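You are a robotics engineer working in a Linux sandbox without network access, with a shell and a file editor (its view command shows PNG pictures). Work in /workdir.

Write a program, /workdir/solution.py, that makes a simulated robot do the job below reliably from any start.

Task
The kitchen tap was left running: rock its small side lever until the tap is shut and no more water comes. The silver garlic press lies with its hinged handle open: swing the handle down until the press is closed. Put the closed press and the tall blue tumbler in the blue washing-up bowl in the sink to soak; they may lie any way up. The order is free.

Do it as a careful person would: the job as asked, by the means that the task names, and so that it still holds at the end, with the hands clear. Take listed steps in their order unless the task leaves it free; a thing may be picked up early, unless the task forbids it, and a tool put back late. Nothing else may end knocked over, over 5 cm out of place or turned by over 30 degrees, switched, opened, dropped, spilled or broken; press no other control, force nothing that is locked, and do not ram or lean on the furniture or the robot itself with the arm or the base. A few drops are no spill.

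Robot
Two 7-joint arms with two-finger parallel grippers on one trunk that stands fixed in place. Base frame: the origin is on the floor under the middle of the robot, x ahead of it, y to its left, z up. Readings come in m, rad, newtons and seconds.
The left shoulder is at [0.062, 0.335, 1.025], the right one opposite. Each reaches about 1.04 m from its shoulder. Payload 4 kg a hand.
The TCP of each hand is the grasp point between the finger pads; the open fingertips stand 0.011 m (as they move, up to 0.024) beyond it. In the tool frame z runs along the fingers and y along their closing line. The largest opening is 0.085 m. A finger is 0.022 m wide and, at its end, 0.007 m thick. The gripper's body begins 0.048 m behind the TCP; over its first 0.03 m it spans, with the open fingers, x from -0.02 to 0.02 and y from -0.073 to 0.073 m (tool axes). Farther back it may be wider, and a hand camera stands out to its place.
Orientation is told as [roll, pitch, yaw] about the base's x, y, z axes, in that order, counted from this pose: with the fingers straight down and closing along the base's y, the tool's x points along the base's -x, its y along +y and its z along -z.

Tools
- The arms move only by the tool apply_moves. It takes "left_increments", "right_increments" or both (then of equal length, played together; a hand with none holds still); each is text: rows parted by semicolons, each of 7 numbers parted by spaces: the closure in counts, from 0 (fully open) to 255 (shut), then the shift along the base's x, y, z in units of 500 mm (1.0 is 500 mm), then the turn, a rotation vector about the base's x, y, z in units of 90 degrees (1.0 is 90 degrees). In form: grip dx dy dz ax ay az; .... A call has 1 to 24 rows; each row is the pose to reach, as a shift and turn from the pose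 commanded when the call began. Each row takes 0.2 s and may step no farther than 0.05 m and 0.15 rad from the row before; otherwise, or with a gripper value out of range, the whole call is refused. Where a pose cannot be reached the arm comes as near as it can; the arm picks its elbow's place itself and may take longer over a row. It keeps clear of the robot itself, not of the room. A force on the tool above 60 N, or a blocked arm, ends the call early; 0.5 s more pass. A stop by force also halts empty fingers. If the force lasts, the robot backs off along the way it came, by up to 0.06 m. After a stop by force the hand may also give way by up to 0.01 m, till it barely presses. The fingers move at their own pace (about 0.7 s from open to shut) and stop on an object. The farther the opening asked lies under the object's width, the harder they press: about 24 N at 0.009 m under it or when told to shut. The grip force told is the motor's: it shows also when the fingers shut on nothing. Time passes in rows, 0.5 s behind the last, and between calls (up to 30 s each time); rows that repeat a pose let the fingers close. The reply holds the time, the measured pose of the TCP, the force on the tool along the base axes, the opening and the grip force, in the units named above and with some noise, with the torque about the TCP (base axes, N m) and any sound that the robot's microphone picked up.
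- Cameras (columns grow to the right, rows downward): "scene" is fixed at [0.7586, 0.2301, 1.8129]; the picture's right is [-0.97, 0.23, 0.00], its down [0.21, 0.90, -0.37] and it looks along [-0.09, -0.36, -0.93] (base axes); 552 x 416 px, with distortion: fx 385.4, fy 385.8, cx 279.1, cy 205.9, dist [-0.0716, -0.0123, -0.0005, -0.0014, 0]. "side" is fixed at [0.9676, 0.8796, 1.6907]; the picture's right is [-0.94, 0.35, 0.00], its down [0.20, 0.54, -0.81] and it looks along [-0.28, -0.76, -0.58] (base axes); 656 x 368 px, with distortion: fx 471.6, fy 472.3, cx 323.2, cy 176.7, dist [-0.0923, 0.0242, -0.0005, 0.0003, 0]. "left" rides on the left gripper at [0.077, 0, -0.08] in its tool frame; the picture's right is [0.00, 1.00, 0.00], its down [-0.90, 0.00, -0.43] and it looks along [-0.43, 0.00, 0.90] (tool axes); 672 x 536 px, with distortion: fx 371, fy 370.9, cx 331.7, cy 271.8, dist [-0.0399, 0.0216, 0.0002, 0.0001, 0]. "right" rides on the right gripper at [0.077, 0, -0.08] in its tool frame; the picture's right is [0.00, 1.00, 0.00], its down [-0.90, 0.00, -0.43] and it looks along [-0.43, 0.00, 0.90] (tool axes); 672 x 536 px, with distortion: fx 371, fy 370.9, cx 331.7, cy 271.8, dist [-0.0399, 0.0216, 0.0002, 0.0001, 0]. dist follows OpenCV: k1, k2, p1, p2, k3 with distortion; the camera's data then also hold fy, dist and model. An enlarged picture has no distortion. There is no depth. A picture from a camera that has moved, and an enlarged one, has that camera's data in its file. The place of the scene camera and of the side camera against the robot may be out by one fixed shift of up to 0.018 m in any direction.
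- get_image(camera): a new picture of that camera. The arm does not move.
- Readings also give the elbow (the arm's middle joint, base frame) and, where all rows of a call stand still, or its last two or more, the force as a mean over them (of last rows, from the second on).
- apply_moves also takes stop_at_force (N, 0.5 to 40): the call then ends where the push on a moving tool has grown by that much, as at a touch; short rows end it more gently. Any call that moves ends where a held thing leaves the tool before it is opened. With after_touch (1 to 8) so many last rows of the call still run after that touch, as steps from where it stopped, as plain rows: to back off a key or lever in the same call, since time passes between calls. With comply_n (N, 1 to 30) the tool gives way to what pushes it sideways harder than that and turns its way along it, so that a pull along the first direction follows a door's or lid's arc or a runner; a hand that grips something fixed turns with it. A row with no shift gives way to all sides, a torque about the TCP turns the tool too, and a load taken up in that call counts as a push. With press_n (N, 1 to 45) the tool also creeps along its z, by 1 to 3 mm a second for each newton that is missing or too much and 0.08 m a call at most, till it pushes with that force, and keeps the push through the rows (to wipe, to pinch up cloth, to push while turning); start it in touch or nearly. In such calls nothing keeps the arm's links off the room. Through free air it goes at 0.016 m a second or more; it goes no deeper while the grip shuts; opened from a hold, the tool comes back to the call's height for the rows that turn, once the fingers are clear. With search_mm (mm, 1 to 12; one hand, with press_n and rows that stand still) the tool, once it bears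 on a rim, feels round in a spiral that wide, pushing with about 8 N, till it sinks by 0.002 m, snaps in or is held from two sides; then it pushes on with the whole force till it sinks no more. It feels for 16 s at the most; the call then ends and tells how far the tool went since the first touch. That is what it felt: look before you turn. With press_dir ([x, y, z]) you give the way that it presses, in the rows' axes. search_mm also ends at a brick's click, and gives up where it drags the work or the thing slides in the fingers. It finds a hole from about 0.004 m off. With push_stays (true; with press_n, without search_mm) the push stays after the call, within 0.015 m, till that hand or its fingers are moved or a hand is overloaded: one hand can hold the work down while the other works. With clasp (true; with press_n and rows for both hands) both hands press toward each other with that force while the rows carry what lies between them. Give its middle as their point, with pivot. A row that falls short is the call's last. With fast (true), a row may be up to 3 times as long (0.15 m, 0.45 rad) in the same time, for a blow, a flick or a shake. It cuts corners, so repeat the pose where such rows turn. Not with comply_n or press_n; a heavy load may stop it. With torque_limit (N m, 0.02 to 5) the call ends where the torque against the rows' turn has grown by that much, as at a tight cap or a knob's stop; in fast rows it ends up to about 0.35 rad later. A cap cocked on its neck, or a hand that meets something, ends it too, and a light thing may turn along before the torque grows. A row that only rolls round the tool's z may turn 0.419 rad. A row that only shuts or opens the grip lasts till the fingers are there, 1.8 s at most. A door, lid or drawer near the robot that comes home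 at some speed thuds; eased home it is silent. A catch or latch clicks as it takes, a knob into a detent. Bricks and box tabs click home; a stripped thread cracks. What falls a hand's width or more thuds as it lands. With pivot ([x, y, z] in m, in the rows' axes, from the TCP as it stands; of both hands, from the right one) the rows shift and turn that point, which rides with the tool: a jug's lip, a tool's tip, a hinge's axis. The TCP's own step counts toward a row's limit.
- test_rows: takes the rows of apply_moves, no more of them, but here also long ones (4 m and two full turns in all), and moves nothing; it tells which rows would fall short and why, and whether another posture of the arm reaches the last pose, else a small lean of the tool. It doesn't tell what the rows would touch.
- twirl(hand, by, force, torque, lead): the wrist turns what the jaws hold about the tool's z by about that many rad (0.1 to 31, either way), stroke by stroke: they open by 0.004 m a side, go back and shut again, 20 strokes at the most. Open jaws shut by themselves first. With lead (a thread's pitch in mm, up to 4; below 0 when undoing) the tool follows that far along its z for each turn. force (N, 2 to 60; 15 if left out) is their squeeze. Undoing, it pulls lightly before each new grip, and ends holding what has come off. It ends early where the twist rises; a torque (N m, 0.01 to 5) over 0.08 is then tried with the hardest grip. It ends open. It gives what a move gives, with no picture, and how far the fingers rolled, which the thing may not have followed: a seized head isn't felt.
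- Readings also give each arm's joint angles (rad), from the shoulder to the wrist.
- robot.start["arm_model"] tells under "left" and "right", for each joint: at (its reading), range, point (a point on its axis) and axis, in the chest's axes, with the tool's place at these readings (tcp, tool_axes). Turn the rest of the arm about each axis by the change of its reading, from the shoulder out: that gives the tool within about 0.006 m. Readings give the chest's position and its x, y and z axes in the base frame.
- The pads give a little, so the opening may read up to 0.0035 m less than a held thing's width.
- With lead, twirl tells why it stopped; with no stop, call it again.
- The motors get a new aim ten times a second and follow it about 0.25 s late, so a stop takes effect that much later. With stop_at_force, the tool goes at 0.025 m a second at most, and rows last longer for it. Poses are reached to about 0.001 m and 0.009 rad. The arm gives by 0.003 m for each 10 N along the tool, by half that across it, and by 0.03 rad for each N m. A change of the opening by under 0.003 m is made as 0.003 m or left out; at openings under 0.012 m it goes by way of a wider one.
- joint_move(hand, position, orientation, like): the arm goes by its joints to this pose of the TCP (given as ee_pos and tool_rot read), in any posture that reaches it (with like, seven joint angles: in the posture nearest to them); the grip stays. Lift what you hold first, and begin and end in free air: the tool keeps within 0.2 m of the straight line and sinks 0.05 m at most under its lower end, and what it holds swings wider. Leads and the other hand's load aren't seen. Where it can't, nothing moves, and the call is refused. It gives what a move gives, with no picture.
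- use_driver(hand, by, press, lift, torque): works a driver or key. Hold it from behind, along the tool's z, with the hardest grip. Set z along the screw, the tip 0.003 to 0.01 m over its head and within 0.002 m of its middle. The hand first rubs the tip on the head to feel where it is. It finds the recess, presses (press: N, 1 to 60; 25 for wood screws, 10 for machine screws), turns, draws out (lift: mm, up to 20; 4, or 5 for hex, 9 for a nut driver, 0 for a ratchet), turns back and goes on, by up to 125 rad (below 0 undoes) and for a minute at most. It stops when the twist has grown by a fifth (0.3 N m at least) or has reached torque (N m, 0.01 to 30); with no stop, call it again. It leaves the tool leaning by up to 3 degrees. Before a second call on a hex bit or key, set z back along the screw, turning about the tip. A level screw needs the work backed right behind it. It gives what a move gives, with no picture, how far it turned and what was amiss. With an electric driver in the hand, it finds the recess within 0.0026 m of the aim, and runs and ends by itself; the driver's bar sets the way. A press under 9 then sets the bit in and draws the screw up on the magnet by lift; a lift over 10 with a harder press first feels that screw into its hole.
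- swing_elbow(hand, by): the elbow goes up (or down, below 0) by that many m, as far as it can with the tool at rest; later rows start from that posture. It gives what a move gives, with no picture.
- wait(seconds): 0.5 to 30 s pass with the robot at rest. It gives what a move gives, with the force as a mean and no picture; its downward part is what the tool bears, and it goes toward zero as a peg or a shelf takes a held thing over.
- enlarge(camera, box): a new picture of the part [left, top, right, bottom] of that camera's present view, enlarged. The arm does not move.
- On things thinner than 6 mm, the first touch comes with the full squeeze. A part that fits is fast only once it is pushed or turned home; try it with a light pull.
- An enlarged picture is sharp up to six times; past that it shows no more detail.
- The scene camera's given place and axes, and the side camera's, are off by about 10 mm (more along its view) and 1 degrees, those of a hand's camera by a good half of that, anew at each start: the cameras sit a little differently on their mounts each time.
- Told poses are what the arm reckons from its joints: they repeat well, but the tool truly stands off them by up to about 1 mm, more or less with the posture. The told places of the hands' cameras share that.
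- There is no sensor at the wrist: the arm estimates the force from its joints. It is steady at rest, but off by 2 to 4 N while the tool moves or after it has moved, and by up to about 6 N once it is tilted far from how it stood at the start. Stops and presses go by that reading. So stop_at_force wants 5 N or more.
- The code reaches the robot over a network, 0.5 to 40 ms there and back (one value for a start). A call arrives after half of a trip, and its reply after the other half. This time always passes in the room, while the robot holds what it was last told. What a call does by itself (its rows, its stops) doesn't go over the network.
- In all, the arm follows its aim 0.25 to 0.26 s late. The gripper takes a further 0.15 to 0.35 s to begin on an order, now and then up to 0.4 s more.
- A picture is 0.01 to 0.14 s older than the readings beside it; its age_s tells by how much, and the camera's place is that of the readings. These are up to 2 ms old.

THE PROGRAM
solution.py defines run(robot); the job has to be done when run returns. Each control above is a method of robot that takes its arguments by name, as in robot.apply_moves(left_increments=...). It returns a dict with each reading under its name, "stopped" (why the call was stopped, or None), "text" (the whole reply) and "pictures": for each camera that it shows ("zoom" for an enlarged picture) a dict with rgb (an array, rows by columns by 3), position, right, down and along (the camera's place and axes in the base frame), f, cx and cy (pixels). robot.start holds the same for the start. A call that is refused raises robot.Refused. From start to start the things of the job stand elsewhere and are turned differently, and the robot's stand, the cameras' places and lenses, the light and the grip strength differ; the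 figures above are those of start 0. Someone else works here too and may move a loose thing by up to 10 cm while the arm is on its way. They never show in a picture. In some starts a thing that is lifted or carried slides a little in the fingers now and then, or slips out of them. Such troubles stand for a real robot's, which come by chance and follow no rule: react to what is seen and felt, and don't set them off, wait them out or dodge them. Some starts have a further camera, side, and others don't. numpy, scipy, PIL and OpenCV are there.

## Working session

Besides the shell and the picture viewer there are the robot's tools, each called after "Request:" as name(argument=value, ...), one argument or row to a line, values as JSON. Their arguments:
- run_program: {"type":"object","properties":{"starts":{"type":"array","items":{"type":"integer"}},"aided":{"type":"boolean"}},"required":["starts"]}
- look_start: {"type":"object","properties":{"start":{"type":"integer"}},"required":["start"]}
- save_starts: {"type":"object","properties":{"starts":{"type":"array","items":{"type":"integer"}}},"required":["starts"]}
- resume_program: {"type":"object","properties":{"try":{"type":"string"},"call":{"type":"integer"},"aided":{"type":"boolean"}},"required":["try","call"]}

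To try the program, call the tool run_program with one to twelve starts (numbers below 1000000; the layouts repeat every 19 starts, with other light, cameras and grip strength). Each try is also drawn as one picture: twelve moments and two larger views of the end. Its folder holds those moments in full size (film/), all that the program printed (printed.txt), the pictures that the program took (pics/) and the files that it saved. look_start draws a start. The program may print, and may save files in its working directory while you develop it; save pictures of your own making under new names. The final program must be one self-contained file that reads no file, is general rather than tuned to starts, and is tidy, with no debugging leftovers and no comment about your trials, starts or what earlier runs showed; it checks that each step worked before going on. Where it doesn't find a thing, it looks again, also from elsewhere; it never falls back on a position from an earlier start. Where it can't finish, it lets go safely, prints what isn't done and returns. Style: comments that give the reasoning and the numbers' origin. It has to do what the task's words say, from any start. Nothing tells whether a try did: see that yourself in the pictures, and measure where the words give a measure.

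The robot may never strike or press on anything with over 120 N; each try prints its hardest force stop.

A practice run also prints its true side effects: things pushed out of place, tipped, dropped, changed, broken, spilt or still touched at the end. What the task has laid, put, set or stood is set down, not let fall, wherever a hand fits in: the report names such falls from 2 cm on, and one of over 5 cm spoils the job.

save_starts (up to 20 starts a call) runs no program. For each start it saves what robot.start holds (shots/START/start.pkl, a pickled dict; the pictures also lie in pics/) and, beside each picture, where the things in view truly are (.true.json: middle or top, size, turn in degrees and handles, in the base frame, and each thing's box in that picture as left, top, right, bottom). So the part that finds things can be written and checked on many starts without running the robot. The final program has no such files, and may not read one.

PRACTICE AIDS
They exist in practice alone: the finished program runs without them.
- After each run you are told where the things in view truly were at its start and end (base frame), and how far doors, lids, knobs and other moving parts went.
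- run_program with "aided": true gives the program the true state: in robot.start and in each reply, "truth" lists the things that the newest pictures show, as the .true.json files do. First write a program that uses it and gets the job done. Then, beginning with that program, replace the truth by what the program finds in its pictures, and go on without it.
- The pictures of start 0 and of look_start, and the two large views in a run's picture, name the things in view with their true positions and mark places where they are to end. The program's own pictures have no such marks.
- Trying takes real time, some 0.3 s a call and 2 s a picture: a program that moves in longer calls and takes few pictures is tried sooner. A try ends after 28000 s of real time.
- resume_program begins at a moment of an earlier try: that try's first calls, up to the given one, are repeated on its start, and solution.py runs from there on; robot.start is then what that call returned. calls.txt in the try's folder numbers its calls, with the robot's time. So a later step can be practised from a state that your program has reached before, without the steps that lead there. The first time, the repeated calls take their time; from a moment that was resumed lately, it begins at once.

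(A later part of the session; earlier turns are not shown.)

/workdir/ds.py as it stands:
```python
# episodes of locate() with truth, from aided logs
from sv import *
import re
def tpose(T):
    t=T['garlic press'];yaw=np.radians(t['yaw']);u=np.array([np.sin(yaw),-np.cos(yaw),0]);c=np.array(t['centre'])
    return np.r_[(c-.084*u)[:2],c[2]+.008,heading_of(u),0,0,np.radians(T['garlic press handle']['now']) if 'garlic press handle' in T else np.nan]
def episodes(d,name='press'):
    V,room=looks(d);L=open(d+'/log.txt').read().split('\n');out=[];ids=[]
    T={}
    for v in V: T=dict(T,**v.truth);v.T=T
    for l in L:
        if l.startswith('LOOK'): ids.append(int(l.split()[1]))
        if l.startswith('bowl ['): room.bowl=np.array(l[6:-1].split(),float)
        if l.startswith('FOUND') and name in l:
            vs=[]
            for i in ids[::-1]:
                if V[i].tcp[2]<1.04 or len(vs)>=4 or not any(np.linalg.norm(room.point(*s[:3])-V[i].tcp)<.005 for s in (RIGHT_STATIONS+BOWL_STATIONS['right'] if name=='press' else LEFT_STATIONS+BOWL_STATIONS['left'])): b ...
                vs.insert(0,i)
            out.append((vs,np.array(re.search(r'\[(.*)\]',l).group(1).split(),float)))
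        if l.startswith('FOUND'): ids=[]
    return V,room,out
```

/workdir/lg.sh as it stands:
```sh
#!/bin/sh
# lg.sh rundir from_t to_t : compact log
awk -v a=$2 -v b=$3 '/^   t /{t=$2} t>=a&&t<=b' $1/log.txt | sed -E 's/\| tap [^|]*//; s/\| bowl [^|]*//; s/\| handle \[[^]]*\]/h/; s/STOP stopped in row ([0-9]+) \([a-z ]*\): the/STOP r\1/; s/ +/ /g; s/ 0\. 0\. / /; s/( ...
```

```bash
cd /workdir && cat src/e_things.py; cat dev_tail.py; cat build.sh
```

```text
# ---------------------------------------------------------------------------------------------------------
# Finding the press
# A pose is (x, y, z) of the hinge, the heading, pitch and roll of the lower handle, and the opening angle.
# ---------------------------------------------------------------------------------------------------------
def press_axes(poses):
    """Unit vectors along the lower handle, across it and up from it, then along the upper handle and up from it."""
    along, across, up = Rotation.from_euler("ZYX", poses[..., 3:6]).as_matrix().T.swapaxes(1, -1)
    cos, sin = np.cos(poses[..., 6:]), np.sin(poses[..., 6:])
    return along, across, up, cos * along + sin * up, cos * up - sin * along


def handle_outline(start, end, across, up, eye, count, free_ends):
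    """A handle is a bar with rounded edges, smooth inside. That it ends tells it from the worktop's trim."""
    along, rounding = unit(end - start), 0.003
    normal = unit(np.cross(along, eye - start))
    half = rounding * normal + sum(np.sign(dot(normal, axis)) * (size / 2 - rounding) * axis
                                   for axis, size in ((across, HANDLE_WIDTH), (up, HANDLE_THICKNESS)))
    parts = [line(start + half, end + half, count), line(start - half, end - half, count),
             (line(start, end, count)[0], normal[:, None], -1.0)]
    for tip, outward in ((end, along), (start, -along))[:free_ends]:
        # Of the end face's two long edges, the one between a face in sight and a face out of sight.
        edge = tip - np.sign(dot(outward, eye - tip) * dot(up, eye - tip)) * (HANDLE_THICKNESS / 2 - 0.001) * up
        parts.append(line(edge - 0.005 * across, edge + 0.005 * across, 4, 2.0))
        parts += [line(tip + side + 0.012 * outward, tip + side + 0.04 * outward, 6, -1.0) for side in (half, -half)]
    return parts


def press_outline(poses, eye):
    along, across, up, upper, back = press_axes(poses)
    hinge = poses[:, :3]
    lower_start = hinge + (PRESS_LOWER_Z - PRESS_HINGE_Z) * up
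    upper_start = hinge + (PRESS_TOP - HANDLE_THICKNESS / 2) * back
    cup = hinge + PRESS_CUP_X * along + (PRESS_CUP_Z - PRESS_HINGE_Z) * up
    post = hinge + PRESS_POST * (up - along)
    points, directions, weights = join(
        handle_outline(lower_start + (PRESS_CUP_X + PRESS_CUP_R) * along, lower_start + PRESS_LENGTH * along, across, up, eye, 24, 1)
        + [circle(cup, up, PRESS_CUP_R, 28, 1.5), circle(cup, up, PRESS_CUP_R - 0.0035, 22, 0.5),
           line(post - 0.005 * across, post + 0.005 * across, 4, 1.5)])
    # What lies behind the upper handle counts neither way: see where each ray passes through its mid-plane.
    rays = points - eye
    through = eye - upper_start[:, None] + rays * dot(upper_start - eye, back)[:, None] / (dot(rays, back[:, None]) + 1e-9)
    hidden = ((np.abs(dot(through, across[:, None])) < HANDLE_WIDTH / 2 + 0.001) & (up[:, None, 2:] > 0.5)
              & (np.abs(dot(through, upper[:, None]) - PRESS_LENGTH / 2) < PRESS_LENGTH / 2))
    return join([(points, directions, np.where(hidden[..., 0], 0, weights))]
                + handle_outline(upper_start + PRESS_POST * upper, upper_start + PRESS_LENGTH * upper, across, back, eye, 30, 2))


def press_balls(pose):
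    along, _, up, upper, back = press_axes(pose)
    hinge = pose[:3]
    lower_start, upper_start = hinge + (PRESS_LOWER_Z - PRESS_HINGE_Z) * up, hinge + (PRESS_TOP - HANDLE_THICKNESS / 2) * back
    return np.vstack([balls(lower_start, lower_start + (PRESS_LENGTH - 0.006) * along, 0.01),
                      balls(upper_start, upper_start + (PRESS_LENGTH - 0.006) * upper, 0.01),
                      [(*(hinge + PRESS_CUP_X * along - 0.003 * up), PRESS_CUP_R)]])


def press_moved(pose, spin, shift):
    """The poses after turning the press about the origin by each of `spin` and then shifting it."""
    angles = (spin * Rotation.from_euler("ZYX", pose[3:6])).as_euler("ZYX")
    return np.c_[spin.apply(pose[:3]) + shift, angles, np.full(len(shift), pose[6])]


def press_spread(views, pose):
    """How far a search strays in each entry of the pose. One view can't tell the opening angle from a shift."""
    return np.array([0.003, 0.003, 0, 0.02, 0, 0, 0.02 * (len(views) > 1)])


def fit_press(views, pose):
    """The pose of a press that is about here, or None. Its mean agreement is 0.55 to 0.9; speckles reach 0.2."""
    spread = press_spread(views, pose)
    pose, score, mean = refine(press_outline, views, pose, spread, rounds=6, batch=70)
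    if mean < 0.25:
        return None
    # A bar that is shifted along itself still fits fairly well, so that direction is scanned farther.
    poses = pose + np.r_[level(pose[3]), 0, 0, 0, 0] * np.arange(-0.06, 0.061, 0.002)[:, None]
    other = refine(press_outline, views, best_of(press_outline, poses, views), spread, rounds=6, batch=70)
    if other[1] > score + 3 * (len(views) == 1):
        pose, score, mean = other
    note('fit press', pose, round(score), round(mean, 2), witnesses(press_outline, pose, views, .48)) if mean > 0.4 or len(views) == 1 else 0  # DEV
    return np.r_[pose[:6], max(pose[6], 0)] if mean > 0.4 and score > 3 else None


def presses_along(middle, heading, step, turn_step):
    """Per direction, the poses of a press on its feet on this line, with its middle near that point."""
    for way in (heading, heading + np.pi):
        shift, angle = np.reshape(np.meshgrid(np.arange(-0.09, 0.091, step), np.arange(0, 116 * DEG, turn_step)), (2, -1))
        yield np.c_[middle + (shift[:, None] - PRESS_LENGTH / 2) * level(way), way + 0 * angle, 0 * angle, 0 * angle, angle]


def press_variants(pose):
    """Groups of poses that can look like this one: from within its own plane, a press is just a bar."""
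    return presses_along(pose[:3] + PRESS_LENGTH / 2 * level(pose[3]), pose[3], 0.003, 3 * DEG)


def presses_rising(eye, middle, heading, hinge_z):
    """The poses of a press on its feet whose upper handle shows from `eye` on this level line."""
    foot = eye + (middle - eye) * (hinge_z - eye[2]) / (middle[2] - eye[2])
    rise = unit(eye - foot - level(heading) * dot(eye - foot, level(heading)))
    shift, slant = np.reshape(np.meshgrid(np.arange(-0.15, 0.151, 0.006), np.arange(6, 175, 4) * DEG), (2, -1, 1))
    upper = np.cos(slant) * level(heading) + np.sin(slant) * rise
    way, angle = heading_of(upper.T), np.arcsin(upper[:, 2])
    poses = np.c_[foot + shift * level(heading), way, 0 * way, 0 * way, angle]
    # Past upright, the handle leans back over the hinge.
    poses = np.vstack([poses, poses[angle > 65 * DEG] * [1, 1, 1, 1, 1, 1, -1] + [0, 0, 0, np.pi, 0, 0, np.pi]])
    poses[:, :2] -= (PRESS_TOP - HANDLE_THICKNESS / 2) * press_axes(poses)[4][:, :2]
    return poses


def bar_figure(length, width, taper=0.0, overrun=-1.2):
    """A smooth bar seen from above, for `sweep`. Edges that run on past its ends count with weight `overrun`."""
    half, beyond = length / 2 * X[None], 0.04 * X
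    parts = [(line(-half, half, 60)[0], Y, -0.3)]
    for side in (width / 2 * Y, -width / 2 * Y):
        parts += [line(side - half - slant, side + half + slant, 60, 0.5) for slant in (taper * Y, -taper * Y)]
        parts += [line(side + sign * (half + beyond / 8), side + sign * (half + beyond), 16, overrun) for sign in (1, -1)]
    return join(parts)


def guess_press(view, area, floor):
    """Groups of rough poses, by one view, of a press that lies on its feet at height `floor` within `area`."""
    # The level bar that shows from above: the lower handle of an open press, or the back of a closed one.
    # Where one handle hides the other, the bar tells only the line on which the press lies.
    for begin, height in ((PRESS_CUP_X + PRESS_CUP_R, PRESS_LOWER_Z), (0.0, PRESS_HINGE_Z + PRESS_TOP - 0.004)):
        figure = bar_figure(PRESS_LENGTH - begin, HANDLE_WIDTH + 0.001)
        for _, x, y, heading in sweep(view, figure, floor + height, area, np.arange(0, 180, 2.0) * DEG, 0.002, 4, 0.04):
            poses = np.vstack([*presses_along(np.array([x, y, floor + PRESS_HINGE_Z]), heading, 0.007, 6 * DEG)])
            yield ranked(press_outline, poses, [view.softened])[:120]
    # A raised handle can hide the lower one. It widens toward the camera, but a short piece of it is a bar too.
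    figure = bar_figure(0.07, HANDLE_WIDTH + 0.001, 0.001, 0.0)
    for _, x, y, heading in sweep(view, figure, floor + 0.08, np.add(area, (-0.05, 0.05, -0.05, 0.05)),
                                  np.arange(0, 180, 3.0) * DEG, 0.002, 4, 0.1):
        poses = presses_rising(view.position, np.array([x, y, floor + 0.08]), heading, floor + PRESS_HINGE_Z)
        yield ranked(press_outline, poses, [view.softened])[:120]


# ---------------------------------------------------------------------------------------------------------
# Finding the tumbler
# A pose is (x, y, z) of its middle, then the heading and the angle by which its mouth leans from upright.
# ---------------------------------------------------------------------------------------------------------
def tumbler_axis(poses):
    return np.sin(poses[..., 4:]) * level(poses[..., 3]) + np.cos(poses[..., 4:]) * Z


def tumbler_outline(poses, eye):
    axis = tumbler_axis(poses)
    foot, rim = poses[:, :3] - TUMBLER_HEIGHT / 2 * axis, poses[:, :3] + TUMBLER_HEIGHT / 2 * axis
    # From nearly in line with the axis, the rim hides the flanks.
    aside = np.linalg.norm(np.cross(eye - foot, axis), axis=1, keepdims=True) > TUMBLER_RIM_R + 0.015
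    parts = flanks(foot, rim, TUMBLER_FOOT_R, TUMBLER_RIM_R, eye, 40, aside * 1.0)
    for centre, radius, outward in ((foot, TUMBLER_FOOT_R, -axis), (rim, TUMBLER_RIM_R, axis)):
        points, directions, _ = circle(centre, axis, radius, 50)
        shown = (dot(eye - points, points - centre[:, None])[..., 0] > 0) | (dot(eye - centre, outward) > 0)
        parts.append((points, directions, shown * 1.0))
    return join(parts)


def is_tumbler_blue(red, green, blue):
    """Its blue leans to violet, where the bowl's leans to green."""
    return (blue > 1.25 * green) & (green < 1.6 * red)


def tumbler_colour(views, pose):
    """The share of the tumbler's outside, as far as it faces the cameras, that has its colour."""
    axis = tumbler_axis(pose)
    ring = circle(np.zeros((1, 3)), axis, 1.0, 24)[0][0]
    points = np.array([pose[:3] + step * axis + TUMBLER_MIDDLE_R * ring for step in np.linspace(-0.09, 0.09, 20)])
    facing = [points[dot(unit(view.position - points), ring)[..., 0] > 0.15] for view in views]
    counts = [view.share(is_tumbler_blue, shown) for view, shown in zip(views, facing) if len(shown)]
    return sum(hits for hits, _ in counts) / max(sum(shown for _, shown in counts), 10)


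def tumbler_balls(pose):
    end = (TUMBLER_HEIGHT / 2 - TUMBLER_FOOT_R) * tumbler_axis(pose)
    cloud = balls(pose[:3] - end, pose[:3] + end, 0.02)
    cloud[:, 3] = np.linspace(TUMBLER_FOOT_R, TUMBLER_RIM_R, len(cloud))
    return cloud


def tumbler_moved(pose, spin, shift):
    axis = spin.apply(tumbler_axis(pose))
    return np.c_[spin.apply(pose[:3]) + shift, heading_of(axis.T), np.arccos(np.clip(axis[:, 2], -1, 1))]


def tumbler_spread(views, pose):
    """Lying, it can point any way; in the bowl it may rest on the press, so height and slope are free too."""
    lying, in_sink = pose[4] > 45 * DEG, pose[2] < BOWL_RIM_Z
    return np.array([0.004, 0.004, 0.006 * in_sink, 0.04 * lying, 0.04 * in_sink])


def fit_tumbler(views, pose):
    """The pose of a tumbler that is about here, or None. Mugs and speckles reach a mean of 0.35."""
    pose, score, mean = refine(tumbler_outline, views, pose, tumbler_spread(views, pose), rounds=10, batch=60)
    note('fit tumbler', pose, round(score), round(mean, 2), round(tumbler_colour(views, pose), 2)) if mean > 0.35 or len(views) == 1 else 0  # DEV
    return pose if mean > 0.45 and score > 5 and tumbler_colour(views, pose) > 0.5 else None


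def tumbler_variants(pose):
    """A lying tumbler looks much the same end for end."""
    return [np.r_[pose[:3], pose[3] + np.pi, pose[4]][None]] if pose[4] > 45 * DEG else []


def guess_tumbler(view, area, floor):
    """Rough poses, by one view, of the tumbler standing or lying at height `floor` within `area`."""
    rim, side = join([circle(np.zeros((1, 3)), Z, TUMBLER_RIM_R, 100)]), bar_figure(TUMBLER_HEIGHT, 2 * TUMBLER_MIDDLE_R, 0.003)
    for _, x, y, _ in sweep(view, rim, floor + TUMBLER_HEIGHT, area, [0.0], 0.002, 2):
        yield np.array([(x, y, floor + TUMBLER_HEIGHT / 2, 0, 0)])
    # A cone lies with its axis sloping up toward the mouth, here by 1.7 degrees.
    for _, x, y, heading in sweep(view, side, floor + TUMBLER_MIDDLE_R, area, np.arange(0, 180, 3.0) * DEG, 0.004, 2):
        yield np.array([(x, y, floor + TUMBLER_MIDDLE_R, heading + way, 88.3 * DEG) for way in (0, np.pi)])


# ---------------------------------------------------------------------------------------------------------
# The tap
# ---------------------------------------------------------------------------------------------------------
def lever_direction(angle):
    """From the pivot along the lever, in the kitchen frame, with unit length square to the pivot's axis."""
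    slope = LEVER_SHUT + angle
    return np.stack([-np.cos(slope), np.full_like(slope, LEVER_SPLAY), np.sin(slope)], -1)


def find_lever(views, room):
    """The lever's opening angle, or None if it doesn't show."""
    def outline(poses, eye):
        # Beside the angle, a pose holds a small shift along the pivot's axis, to take up what the frame is off by.
        pivot = room.point(*TAP_PIVOT) + poses[:, 1:] * room.axes[:, 1]
        rod = LEVER_LENGTH * lever_direction(poses[:, 0]) @ room.axes.T
        return join(flanks(pivot + 0.25 * rod, pivot + rod, LEVER_RADIUS, LEVER_RADIUS, eye, 12)
                    + [circle(pivot + rod, unit(rod), LEVER_RADIUS, 24)])

    poses = np.array(list(itertools.product(np.arange(-5, 45, 0.5) * DEG, np.arange(-0.005, 0.0051, 0.0005))))
    total, sight = agreement(outline, poses, views)
    best = total.argmax()
    note('lever', poses[best] * (1 / DEG, 1000), round(total[best] / max(sight[best], 24), 2))  # DEV
    return poses[best, 0] if total[best] / max(sight[best], 24) > 0.55 else None


def stream_strength(view, room):
    """How well a thin upright thread under the nozzle agrees with the picture; None if it isn't in sight."""
    def outline(poses, eye):
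        top = room.point(*NOZZLE) + poses @ room.axes.T[:2]
        return join(flanks(top - 0.02 * Z, top - 0.25 * Z, 0.0025, 0.002, eye, 60))

    poses = np.array(list(itertools.product(np.arange(-0.008, 0.0081, 0.001), repeat=2)))
    total, sight = agreement(outline, poses, [view])
    return total.max() / sight.max() if sight.max() > 50 else None




import pickle
LOOKS=[]
def dev_look(hand,reply):
    pic=dict(reply['pictures'][hand.name]);pic['rgb']=cv2.imencode('.png',pic['rgb'])[1]
    tr=[t for t in reply.get('truth',[]) if 'press' in t['name'] or 'tumbler' in t['name'] or 'bowl' in t['name'] or 'tap' in t['name']]
    LOOKS.append((hand.name,pic,hand.position,hand.axes,hand.opening,[],tr))
    out=[]
    for t in tr:
        k=t['name'].split()[-1];v=(t['centre'],t.get('now'),t.get('yaw'),t.get('tilt'))
        if LAST.get(k)!=v:
            LAST[k]=v;out.append('| %s %s'%(k,t['now']) if 'now' in t else '| %s %s %s %s'%(k,t['centre'],t.get('yaw'),t.get('tilt')))
    note('LOOK',len(LOOKS)-1,hand.name[0],*out)
LAST={}
def dev_end(job):
    pickle.dump({'looks':LOOKS,'mounts':{h.name:h.mount for h in (job.left,job.right)},'frame':job.room.pose},open('looks.pkl','wb'))
LOG=open('log.txt','w')
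def note(*a): print(*a,file=LOG,flush=True)
#!/bin/sh
# ./build.sh        development build;  ./build.sh final   without the DEV lines
if [ "$1" = final ]; then cat src/*.py | grep -v '# DEV$' > solution.py; else cat src/*.py dev_tail.py > solution.py; fi
python -c "import ast;ast.parse(open('solution.py').read())" && wc -l solution.py
```

```bash
cd /workdir && ./lg.sh runs/020_start29 210 330 | cut -c1-170 | grep -v '^   t' | head -90; cat t7.py | head -40
```

```text
 t 215.2 [0.7766 0.0579 0.7683] w 0.0179 [-2. 2. 3.] [ 0.6 1.2 0.3 0.8 -0.3 0.7 0.2] STOP r14 force on the tool changed by as much as w
set down [-0.0002 -0.0008 -0.0006]
 t 216.6 [0.7748 0.058 0.7678] w 0.0456 [-1. 2. 0.] [ 0.6 1.2 0.3 0.8 -0.3 0.8 0.2] 
 t 218.4 [0.7419 0.0391 0.8496] w 0.0451 [-1. 0. -1.] [ 0.6 1. 0.3 1. -0.3 0.8 0.2] 
 t 219.7 [0.7414 0.0386 0.966 ] w 0.0456 [-1. 2. -3.] [ 0.6 0.9 0.3 0.8 -0.3 1. 0.1] 
 t 221.3 [0.7417 0.0394 0.9659] w 0.0000 [-1. 1. -2.] [ 0.6 0.9 0.3 0.8 -0.3 1. 0.1] 
 t 223.3 [0.7183 0.0199 1.0501] w 0.0000 [-2. 3. -2.] [ 0.5 0.6 0. 1.2 0.2 0.7 -0.3] 
LOOK 32 r | handle -0.0 | press [0.786, 0.064, 0.751] 119.0 0
bowl [0.7845 0.0623]
 t 228.5 [ 0.6781 -0.0496 1.1207] w 0.0000 [-2. 2. -2.] [ 0.3 0.4 -0. 1.3 -0.2 0.7 0.4] 
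LOOK 33 r
bowl [0.7847 0.0619]
 t 235.2 [0.6878 0.1208 1.1003] w 0.0000 [ 0. 2. -0.] [ 0.8 0.9 0. 0.4 0.4 1.4 -0.8] 
LOOK 34 r
bowl [0.7849 0.0622]
fit press [0.7132 0.0194 0.759 0.5222 0.0938] 19 0.42 1
fit press [0.7131 0.0197 0.759 0.5099 0.0246] 18 0.42 1
fit press [0.7132 0.0196 0.759 0.5105 0.023 ] 18 0.42 1
fit press [0.7127 0.0194 0.759 0.5199 0.0619] 18 0.42 1
fit press [0.7133 0.0195 0.759 0.5171 0.0398] 18 0.42 1
fit press [0.7127 0.0198 0.759 0.5095 0.0386] 19 0.42 1
fit press [0.7129 0.0194 0.759 0.5218 0.0763] 18 0.42 1
fit press [0.7131 0.0197 0.759 0.5107 0.0251] 18 0.42 1
fit press [0.7129 0.0195 0.759 0.5166 0.0449] 18 0.42 1
fit press [0.7127 0.0194 0.759 0.519 0.048 ] 19 0.42 1
fit press [0.7132 0.0193 0.759 0.5203 0.0415] 18 0.42 1
fit press [0.7127 0.0195 0.759 0.5167 0.0565] 18 0.42 1
fit press [0.7129 0.0193 0.759 0.5194 0.0557] 19 0.42 1
fit press [0.7132 0.0194 0.759 0.5222 0.0938] 19 0.42 1
fit press [0.7128 0.0194 0.759 0.5194 0.0505] 19 0.42 1
 t 247.4 [0.6383 0.0298 1.0804] w 0.0000 [-2. 3. 0.] [ 0.7 0.4 0. 1.6 0.8 0.4 -1. ] 
LOOK 35 r
bowl [0.7847 0.0622]
fit press [0.7128 0.0194 0.759 0.5196 0.0506] 26 0.43 1
fit press [0.7129 0.0198 0.759 0.5095 0.0374] 26 0.43 1
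fit press [0.7127 0.0199 0.759 0.509 0.0411] 26 0.43 1
fit press [0.7128 0.0195 0.759 0.5187 0.0468] 26 0.43 1
fit press [0.7129 0.0194 0.759 0.5198 0.0449] 26 0.43 1
fit press [0.7129 0.0198 0.759 0.5092 0.0347] 26 0.43 1
fit press [0.7132 0.0195 0.759 0.5189 0.0407] 26 0.43 1
fit press [0.7076 0.0163 0.759 0.5339 0.1479] 19 0.41 0
fit press [0.7127 0.0194 0.759 0.5199 0.0552] 26 0.43 1
fit press [0.7127 0.0194 0.759 0.5193 0.0574] 26 0.43 1
fit press [0.7127 0.0197 0.759 0.51 0.0367] 26 0.43 1
fit press [0.7127 0.0198 0.759 0.5096 0.0418] 27 0.43 1
fit press [0.7128 0.0198 0.759 0.5096 0.0393] 27 0.43 1
fit press [0.7128 0.0198 0.759 0.5096 0.0386] 27 0.43 1
fit press [0.7129 0.0198 0.759 0.5096 0.0384] 26 0.43 1
fit press [0.7132 0.0194 0.759 0.5142 0.0381] 26 0.43 1
fit press [0.7128 0.0198 0.759 0.5096 0.0421] 27 0.43 1
fit press [0.7128 0.0198 0.759 0.5098 0.0378] 27 0.43 1
fit press [0.7129 0.0198 0.759 0.5098 0.0374] 26 0.43 1
fit press [0.7127 0.0198 0.759 0.5096 0.0418] 27 0.43 1
fit press [0.7132 0.0196 0.759 0.5179 0.0427] 26 0.43 1
 t 259.9 [0.6383 0.0302 1.08 ] w 0.0000 [-2. 3. 0.] [ 0.7 0.4 0. 1.6 0.8 0.4 -1. ] 
 t 263.0 [ 0.5077 -0.2205 1.2002] w 0.0000 [-1. 1. -0.] [ 0.3 0.1 -0. 1.4 0.1 1.3 -0.3] 
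LOOK 36 r
 t 271.3 [ 0.5079 -0.1393 1.1699] w 0.0000 [ 1. 4. -0.] [ 0.9 0.3 0. 1.4 0.8 1.6 -1.7] 
LOOK 37 r
TRAVEL FAILED [ 0.608 -0.2598 1.2 ]
 t 281.1 [ 0.3978 -0.2596 1.2005] w 0.0000 [-1. 3. -2.] [ 0.1 -0.4 0. 1.8 -0.1 1. 0.1] 
LOOK 38 r
fit press [ 0.7295 0.0348 0.759 0.5124 -0.0937] 56 0.48 2
fit press [ 0.729 0.0349 0.759 0.5063 -0.0886] 55 0.48 2
fit press [ 0.729 0.0349 0.759 0.5063 -0.0886] 55 0.48 2
 t 293.1 [ 0.538 -0.0791 1.2002] w 0.0000 [ 0. -0. -1.] [ 0.5 0.3 -0. 1. 0.1 1.5 -0.4] 
LOOK 39 r
fit press [ 0.9009 -0.2601 0.924 -3.1474 0.0967] 19 0.41 0
fit press [ 0.7271 0.0335 0.759 0.5063 -0.0769] 26 0.4 1
fit press [ 0.7271 0.0337 0.759 0.5047 -0.0801] 27 0.4 1
fit press [ 0.9009 -0.26 0.924 -3.1472 0.0969] 20 0.41 0
fit press [ 0.9008 -0.2596 0.924 -3.1448 0.0987] 20 0.41 0
 t 306.4 [ 0.538 -0.0793 1.2002] w 0.0848 [ 1. -1. -1.] [ 0.5 0.3 -0. 1. 0.1 1.5 -0.4] 
 t 309.3 [0.718 0.0203 1.0492] w 0.0848 [-2. 3. 2.] [ 0.5 0.6 -0. 1.2 0.2 0.7 -0.3] 
LOOK 40 r
bowl [0.7848 0.062 ]
 t 314.4 [ 0.678 -0.0498 1.1203] w 0.0848 [-1. 2. 1.] [ 0.3 0.4 -0. 1.4 -0.3 0.7 0.4] 
LOOK 41 r
bowl [0.7848 0.062 ]
fit press [ 0.7133 0.0227 0.759 0.5138 -0.0106] 14 0.41 1
fit press [ 0.713 0.0223 0.759 0.5167 -0.0466] 16 0.41 1
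fit press [ 0.7134 0.0225 0.759 0.5153 -0.0142] 14 0.4 1
fit press [ 0.713 0.0228 0.759 0.5118 -0.0072] 14 0.4 1
fit press [ 0.7129 0.0227 0.759 0.5124 -0.0481] 16 0.41 1
fit press [ 0.7134 0.0224 0.759 0.5158 -0.0123] 14 0.41 1
fit press [ 0.7132 0.0225 0.759 0.5163 -0.0466] 16 0.41 1
fit press [ 0.7128 0.0226 0.759 0.5122 -0.0477] 16 0.41 1
fit press [ 0.7134 0.0224 0.759 0.5173 -0.0457] 16 0.41 1
fit press [ 0.7134 0.0226 0.759 0.5149 -0.0104] 14 0.41 1
fit press [ 0.7134 0.0227 0.759 0.5142 -0.0112] 14 0.41 1
from t8 import *
def trial(job,b):
    o=[]
    try:
        job.press.note(np.r_[job.press.pose[:6],60*DEG]);st=job.closing_stroke();o.append('cl %.0f/%.0f'%(st.keywords['heading']/DEG,st.keywords['tilt']))
    except Unfinished: o.append('CLOSEFAIL')
    job.press.note(np.r_[job.press.pose[:6],0])
    for th in (job.press,job.tumbler):
        t=time.time();hand=th.hand
        try:
            ap=job.choose_approach(th);g=ap.goal(th.pose);held=th.in_tool(th.pose,*g);way,tg=job.plan_carry(th,held,g,th.lifts)
            o.append('%s %s lift %.3f n %d tgt %s %.1fs'%(th.name[:3],[round(v/DEG) if k!='reach' else v for k,v in ap.goal.keywords.items()],way[0][0][2]-g[0][2],1000*np.linalg.norm(ap.stages[1]),(tool_angles(tg[1])/DEG).round(),time.time()-t))
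        except Unfinished: o.append(th.name+' FAIL %.1f'%(time.time()-t))
        if th is job.press: th.note(np.r_[b-.084*level(.4)[:2],.759,.4,0,0,0])
    return o
if __name__=='__main__':
  for i in map(int,sys.argv[1:]):
    job,T=setup(i)
    w=[]
    for hand in (job.left,job.right):
      for x,y,z,h,t in WATCH_STATIONS[hand.name]:
        hand.position,hand.axes=hand.rest_pose();hand.joints=hand.solve(*hand.pose)
        w.append(len(hand.route(job.room.point(x,y,z),tool(h*DEG,t*DEG)) or []))
    print(i,w,' | '.join(trial(job,job.room.bowl)))
```

```bash
cd /workdir && cat src/b_view.py src/c_match.py src/d_find.py
```

```text
# ---------------------------------------------------------------------------------------------------------
# Pictures
# ---------------------------------------------------------------------------------------------------------
def edge_field(rgb, seen):
    """Per pixel, the direction of the edge there as (cos, sin) of twice its angle, shrunk to 0 where flat.

    Only direction counts, not contrast or its sign: that holds in any light, and for a silver thing that
    is now lighter and now darker than the speckles behind it. On speckles alone it averages to zero.
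    """
    image = cv2.GaussianBlur(np.sqrt(rgb.astype(np.float32) + 4), (0, 0), 0.9)
    gx, gy = cv2.Sobel(image, -1, 1, 0), cv2.Sobel(image, -1, 0, 1)
    xx, yy, xy = (gx * gx).sum(2), (gy * gy).sum(2), (gx * gy).sum(2)
    energy = xx + yy
    grain = np.percentile(energy[seen], 25) if seen.any() else 0.0
    # Mixing in the surroundings' energy makes the field peak on the edge itself rather than on its flanks.
    scale = seen / (0.8 * energy + 0.2 * cv2.GaussianBlur(energy, (0, 0), 2.5) + 3 * grain + 0.3)
    return np.dstack([(yy - xx) * scale, -2 * xy * scale]).astype(np.float32)


class View:
    """A picture with its camera. `hidden` holds clouds of points (the own fingers) that block the view."""

    def __init__(self, picture, mount=np.zeros(6), hidden=()):
        self.rgb = picture["rgb"]
        self.focal = np.array([picture["f"], picture.get("fy", picture["f"])])
        self.centre = np.array([picture["cx"], picture["cy"]])
        self.dist = np.array(picture.get("dist", np.zeros(5)), float)
        self.told_position = np.array(picture["position"], float)
        self.told_axes = Rotation.from_matrix(np.c_[picture["right"], picture["down"], picture["along"]]).as_matrix()
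        self.hidden = hidden
        self.remount(mount)

    def remount(self, mount):
        """Apply a correction of the camera's mount: a shift and a rotation vector, in the camera's axes."""
        self.position = self.told_position + self.told_axes @ mount[:3]
        self.axes = self.told_axes @ turn(mount[3:])

    def pixels(self, points):
        local = (points - self.position) @ self.axes
        depth = np.maximum(local[..., 2], 1e-3)
        x, y = local[..., 0] / depth, local[..., 1] / depth
        r2 = np.minimum(x * x + y * y, 1.6)     # beyond the picture's corners the polynomial would fold back
        k1, k2, p1, p2, k3 = self.dist
        gain = 1 + r2 * (k1 + r2 * (k2 + r2 * k3)) + 2 * (p1 * np.clip(y, -2, 2) + p2 * np.clip(x, -2, 2))
        return np.stack([x * gain + p2 * r2, y * gain + p1 * r2], -1) * self.focal + self.centre

    def sample(self, image, pixels):
        """Values of `image` at an array of rows of pixels; zero outside it."""
        return cv2.remap(image, np.clip(pixels, -9, 9999).astype(np.float32), None, cv2.INTER_LINEAR)

    @cached_property
    def seen(self):
        mask = np.ones(self.rgb.shape[:2], np.uint8)
        for cloud in self.hidden:
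            cv2.fillConvexPoly(mask, cv2.convexHull(np.clip(self.pixels(cloud), -4e3, 4e3).astype(np.int32)), 0)
        return cv2.erode(mask, np.ones((7, 7), np.uint8), borderValue=0) > 0

    @cached_property
    def edges(self):
        return np.dstack([edge_field(self.rgb, self.seen), self.seen.astype(np.float32)])

    @cached_property
    def softened(self):
        """This view with its edges smeared out, so that an outline finds them from farther off."""
        view = copy.copy(self)
        view.edges = self.edges.copy()
        view.edges[..., :2] = 2 * cv2.GaussianBlur(self.edges, (0, 0), 3)[..., :2]
        return view

    def from_above(self, grid):
        """The picture redrawn on a grid of points, and which of them it shows."""
        pixels = self.pixels(grid)
        return self.sample(self.rgb, pixels), self.sample(self.seen.astype(np.float32), pixels) > 0.99

    def share(self, test, points):
        """How many of the points show a colour that passes `test`, and how many are in sight."""
        pixels = self.pixels(points)[None]
        shown = self.sample(self.seen.astype(np.float32), pixels)[0] > 0.99
        return test(*(self.sample(self.rgb, pixels)[0, shown].T + 1.0)).sum(), shown.sum()


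def plane_grid(area, z, step):
    """Points of a level plane; rows run along y and columns along x, so that no mirroring comes in."""
    x, y = np.meshgrid(np.arange(area[0], area[1], step), np.arange(area[2], area[3], step))
    return np.dstack([x, y, np.full_like(x, z)])


def calibrate(views, area):
    """The correction of a hand camera's mount under which all views agree on the worktop's speckles.

    The told mount is off by up to about a centimetre, more than the fingers clear the tumbler by.
    Returns None if the views share too little or still disagree.
    """
    step = 0.001                                # about one pixel of the hand camera at survey height
    grid = plane_grid(area, WORKTOP_Z, step)
    sift, features = cv2.SIFT_create(6000, contrastThreshold=0.03), []
    for view in views:
        rgb, seen = view.from_above(grid)
        grey = np.log(rgb.mean(2) + 8).astype(np.float32)
        grey = np.clip(128 + 200 * (grey - cv2.GaussianBlur(grey, (0, 0), 10)), 0, 255).astype(np.uint8)
        keys, codes = sift.detectAndCompute(grey, cv2.erode(seen.astype(np.uint8), np.ones((9, 9), np.uint8)))
        if len(keys) > 30:
            # OpenCV's SIFT reports its points a quarter of a pixel too far right and down.
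            points = grid[0, 0] + step * np.array([(k.pt[0] - 0.25, k.pt[1] - 0.25, 0) for k in keys])
            features.append((view, points, codes))

    pairs = []
    for (a, points_a, codes_a), (b, points_b, codes_b) in itertools.combinations(features, 2):
        matches = [(m.queryIdx, m.trainIdx) for m, n in cv2.BFMatcher().knnMatch(codes_a, codes_b, k=2)
                   if m.distance < 0.75 * n.distance
                   and np.linalg.norm(points_a[m.queryIdx] - points_b[m.trainIdx]) < 0.06]
        if len(matches) < 30:
            continue
        on_a, on_b = points_a[[m[0] for m in matches]], points_b[[m[1] for m in matches]]
        # Only points that truly lie in the worktop's plane share one homography.
        good = cv2.findHomography(on_a[:, :2] / step, on_b[:, :2] / step, cv2.RANSAC, 0.8)[1].ravel() > 0
        if good.sum() >= 30:
            pairs.append([(view, (on[good] - view.position) @ view.axes) for view, on in ((a, on_a), (b, on_b))])
    if len(pairs) < 3:
        return None

    def misses(mount):
        """Per pair of views, how far apart their rays meet the worktop, weighted so that pairs count alike."""
        result = []
        for pair in pairs:
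            hits = []
            for view, rays in pair:
                view.remount(mount)
                rays = rays @ view.axes.T
                hits.append(view.position + rays * (WORKTOP_Z - view.position[2]) / rays[:, 2:])
            result.append((hits[0] - hits[1]).ravel() / np.sqrt(len(rays) * len(pairs)))
        return np.concatenate(result)

    # The faint pull toward zero only settles directions that the views leave open.
    mount = least_squares(lambda m: np.r_[misses(m), 0.004 * m], np.zeros(6), x_scale=0.001).x
    return mount if np.linalg.norm(misses(mount)) < 0.0015 else None


# ---------------------------------------------------------------------------------------------------------
# Matching outlines to pictures
# An outline is a function of (poses, eye): for each of n poses, seen from the point `eye`, it gives m points
# on the thing's edges (n, m, 3), the edges' directions there (n, m, 3) and weights (n, m).
# ---------------------------------------------------------------------------------------------------------
def join(parts):
    """One outline from several (points, directions, weights), each with its entries broadcast."""
    parts = [(p, np.broadcast_to(d, p.shape), np.broadcast_to(w, p.shape[:2])) for p, d, w in parts]
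    return [np.concatenate(column, 1) for column in zip(*parts)]


def line(a, b, count, weight=1.0):
    """A straight edge; a and b are (n, 3)."""
    share = ((np.arange(count) + 0.5) / count)[:, None]
    return a[:, None] + share * (b - a)[:, None], unit(b - a)[:, None], weight


def circle(centre, axis, radius, count, weight=1.0):
    first = unit(np.cross(axis, [0.3, 0.5, 0.1]))[..., None, :]
    second = np.cross(np.asarray(axis)[..., None, :], first)
    angle = np.linspace(0, 2 * np.pi, count, endpoint=False)[:, None]
    return (centre[:, None] + radius * (first * np.cos(angle) + second * np.sin(angle)),
            second * np.cos(angle) - first * np.sin(angle), weight)


def flanks(a, b, radius_a, radius_b, eye, count, weight=1.0):
    """The two sides of a round rod or slim cone from a to b, as seen from `eye`."""
    axis = unit(b - a)
    toward = eye - a - axis * ((eye - a) * axis).sum(1, keepdims=True)
    lean = np.minimum(radius_a / np.linalg.norm(toward, axis=1, keepdims=True), 1.0)
    normals = [unit(toward) * lean + side * np.cross(axis, unit(toward)) * np.sqrt(1 - lean ** 2) for side in (1, -1)]
    return [line(a + radius_a * n, b + radius_b * n, count, weight) for n in normals]


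def agreement(outline, poses, views):
    """Per pose: the summed agreement of its outline with the views' edges, and the weight that is in sight."""
    total, sight = np.zeros(len(poses)), np.zeros(len(poses))
    for view in views:
        points, directions, weights = outline(poses, view.position)
        pixels = view.pixels(points)
        run = unit(view.pixels(points + 0.001 * directions) - pixels)
        field = view.sample(view.edges, pixels)
        along = field[..., 0] * (run[..., 0] ** 2 - run[..., 1] ** 2) + field[..., 1] * 2 * run[..., 0] * run[..., 1]
        # A negative weight marks a place where an edge would speak against the pose; lack of one proves nothing.
        total += (weights * np.where(weights < 0, np.maximum(along, 0), along)).sum(1)
        sight += (np.maximum(weights, 0) * field[..., 2]).sum(1)
    return total, sight


def merit(total, sight):
    """What ranks poses. Edges that are due but missing count against one, or showing more outline would pay."""
    return total - 0.35 * sight


def refine(outline, views, pose, spread, rounds=10, batch=120):
    """Climb from `pose` to the best fit nearby (cross-entropy search). Gives the pose, its merit and its mean."""
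    random = np.random.default_rng(0)
    best, spread = np.array(pose, float), np.array(spread, float)
    for _ in range(rounds):
        poses = best + spread * random.standard_normal((batch, len(best))) * random.random((batch, 1)) * 1.7
        poses[0] = best
        total, sight = agreement(outline, poses, views)
        order = np.argsort(-merit(total, sight))
        best = poses[order[0]]
        spread = 0.5 * spread + 0.5 * np.sqrt(np.mean((poses[order[:batch // 10]] - best) ** 2, 0))
    return best, merit(total, sight)[order[0]], total[order[0]] / max(sight[order[0]], 1.0)


def ranked(outline, poses, views):
    return poses[np.argsort(-merit(*agreement(outline, poses, views)))]


def best_of(outline, poses, views):
    """Of the poses that aren't None, the one that agrees best; None if there is none."""
    poses = np.array([pose for pose in poses if pose is not None])
    return ranked(outline, poses, views)[0] if len(poses) else None


def witnesses(outline, pose, views, least):
    """How many of the views bear the pose out by themselves, each with half of the outline in sight."""
    count = 0
    for view in views:
        (total,), (sight,) = agreement(outline, pose[None], [view])
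        count += total > least * sight and sight > 0.5 * np.maximum(outline(pose[None], view.position)[2], 0).sum()
    return count


def sweep(view, figure, z, area, headings, step, count, length=0.0):
    """The best places (score, x, y, heading) of a flat figure at height z, all over `area`.

    The figure is an outline about the origin. Seen from above it looks the same everywhere, so one
    correlation per heading tries all places. Places within `length` along one heading count as one.
    """
    points, directions, weights = (part[0] for part in figure)
    reach = int(np.linalg.norm(points, axis=1).max() / step) + 2
    grid = plane_grid(np.array(area) + reach * step * np.array([-1, 1, -1, 1]), z, step)
    field = edge_field(*view.from_above(grid))
    best, best_heading = np.full(grid.shape[:2], -1.0, np.float32), np.zeros(grid.shape[:2])
    for heading in headings:
        spin = turn(heading * Z)
        column, row = (np.round(points @ spin.T / step).astype(int)[:, :2] + reach).T
        angle = 2 * heading_of((directions @ spin.T).T)
        score = 0
        for channel, part in enumerate((np.cos(angle), np.sin(angle))):
            kernel = np.zeros((2 * reach + 1, 2 * reach + 1), np.float32)
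            np.add.at(kernel, (row, column), weights * part / weights[weights > 0].sum())
            score = score + cv2.filter2D(field[..., channel], -1, kernel, borderType=cv2.BORDER_CONSTANT)
        best_heading[score > best] = heading
        best = np.maximum(best, score)
    best, best_heading, grid = (a[reach:-reach, reach:-reach] for a in (best, best_heading, grid))
    found = []
    for _ in range(count):
        place = np.unravel_index(best.argmax(), best.shape)
        if best[place] > 0.1:
            found.append((best[place], *grid[place][:2], best_heading[place]))
        offset = np.abs((grid - grid[place]) @ turn(best_heading[place] * Z))
        best[(offset[..., 0] < 0.013 + length) & (offset[..., 1] < 0.008)] = -1
    return found


# ---------------------------------------------------------------------------------------------------------
# Finding the sink, the tap and the bowl
# ---------------------------------------------------------------------------------------------------------
def sink_outline(poses, eye):
    """Poses are (x, y, heading) of the kitchen frame. The edges are the basin's, the plate's and the worktop's."""
    def at(x, y, z=SINK_Z):
        return poses[:, :1] * X + poses[:, 1:2] * Y + x * level(poses[:, 2]) + y * level(poses[:, 2] + 90 * DEG) + z * Z

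    near, far, right, left = BASIN
    corners = [at(near, right), at(far, right), at(far, left), at(near, left)]
    return join([line(corners[i - 1], corners[i], 70) for i in range(4)]
                + [line(at(PLATE[0], PLATE[2]), at(PLATE[1], PLATE[2]), 60),
                   line(at(PLATE[0], PLATE[2]), at(PLATE[0], left), 70),
                   line(at(WORKTOP[0], PLATE[2], WORKTOP_Z), at(WORKTOP[0], left, WORKTOP_Z), 40)])


def bowl_outline(poses, eye):
    """Poses are (x, y) of the bowl's middle; the edges are the outer and the inner one of its rim."""
    centre = poses[:, :1] * X + poses[:, 1:2] * Y + BOWL_RIM_Z * Z
    return join([circle(centre, Z, BOWL_RIM_R, 160), circle(centre, Z, BOWL_MOUTH_R, 160, 0.4)])


def is_bowl_blue(red, green, blue):
    return (blue > 1.7 * red) & (green > 1.25 * red)


def colour_share(views, test, points):
    hits, shown = np.sum([view.share(test, points) for view in views], 0)
    return hits / max(shown, 1)


def find_bowl(views, area):
    """The (x, y) of the bowl within `area`, or None."""
    figure = bowl_outline(np.zeros((1, 2)), None)
    figure[0] = figure[0] * [1, 1, 0]
    fits = []
    for view in views:
        for _, x, y, _ in sweep(view, figure, BOWL_RIM_Z, area, [0.0], 0.003, 2):
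            pose, score, mean = refine(bowl_outline, views, (x, y), (0.004, 0.004), rounds=6, batch=40)
            wall = circle(np.r_[pose, BOWL_RIM_Z - 0.008][None], Z, BOWL_MOUTH_R - 0.002, 60)[0][0]
            if mean > 0.4 and score > 8 and colour_share(views, is_bowl_blue, wall) > 0.3:
                fits.append((score, pose))
    return max(fits, key=lambda fit: fit[0])[1] if fits else None


def find_sink(view):
    """(mean agreement, pose) of the kitchen frame in one picture. The bowl stands in the basin and leads the way."""
    bowl = find_bowl([view], (0.4, 1.2, -0.7, 0.7))
    if bowl is None:
        return 0.0, None
    middle = np.array([BASIN[1], BASIN[3], 0]) / 2
    figure = sink_outline(np.array([[-middle[0], -middle[1], 0]]), None)
    figure[0] = figure[0] * [1, 1, 0]
    area = (bowl[0] - 0.05, bowl[0] + 0.05, bowl[1] - 0.13, bowl[1] + 0.13)
    fits = [(0.0, None)]
    for _, x, y, heading in sweep(view, figure, SINK_Z, area, np.arange(-20, 20.1, 1) * DEG, 0.004, 3):
        corner = np.array([x, y, 0]) - turn(heading * Z) @ middle
        pose, _, mean = refine(sink_outline, [view], (*corner[:2], heading), (0.004, 0.004, 0.01), batch=60)
        fits.append((mean, pose))
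    return max(fits, key=lambda fit: fit[0])
```

```bash
cd /workdir && cat lk.py; cat t29.py; python lk.py runs/020_start29 32 33 34 35; cat t8.py | head -40
```

```text
from sv import *
V,room=looks(sys.argv[1]);ids=list(map(int,sys.argv[2:]))
mont([bgr(V[i]) for i in ids],'view/s.png',4 if len(ids)>6 else 3,.6 if len(ids)>6 else .75,[str(i) for i in ids])
from ds import *
d=sys.argv[1];V,room,E=episodes(d);ims=[]
for i in map(int,sys.argv[2:]):
    v=V[i];tp=tpose(v.T)
    r=refine(press_outline,[v],tp,(.002,.002,0,.01,0,0,.01))
    print(i,tp,np.divide(*agreement(press_outline,tp[None],[v])),r)
    ims.append(bgr(v));
mont(ims,'view/s.png',3,.9)
from sv import *
def setup(i):
    T={}
    for f in glob.glob(f'shots/{i}/pics/*.true.json'):
        for t in json.load(open(f))['things']: T[t['name']]=t
    job=Job(Fake(i));b=np.array(T['washing-up bowl']['centre'][:2]);job.room.set_pose(np.array([.637,b[1]-.163,0]));job.room.bowl=b
    p=true_press(T);job.press.note(np.array([p[0],p[1],.924,p[2],0,0,0]));job.tumbler.note(np.r_[T['tall tumbler']['centre'],0,0])
    return job,T
if __name__=='__main__':
  for i in range(19):
    job,T=setup(i)
    print(i,'ky %.2f'%job.room.pose[1],'press mid',job.room.local(job.press.middle(job.press.pose))[:2].round(3),'hd %.0f'%(job.press.pose[3]/DEG),'tum',job.room.local(job.tumbler.pose[:3])[:2].round(3),'sh',job.left.shoulder.round(3),job.right.shoulder.round(3))
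  for i,th in ((1,'tumbler'),(5,'press'),(12,'press')):
    job,T=setup(i);th=getattr(job,th);hand=th.hand
    for ap in th.approaches():
        pos,ax=ap.goal(th.pose);way=[(pos+s*ap.back,ax) for s in (*ap.stages,.004)]
        print(i,round(heading_of(ax[:,2])/DEG),round(np.arccos(-ax[2,2])/DEG),hand.clearance(way,th.opening,ignore=[th.name]),[None if hand.solve(*w) is None else hand.solve(*w)[3:].round(1) for w in way][::2],bool(job.plan_carry(th,(pos,ax))))
```

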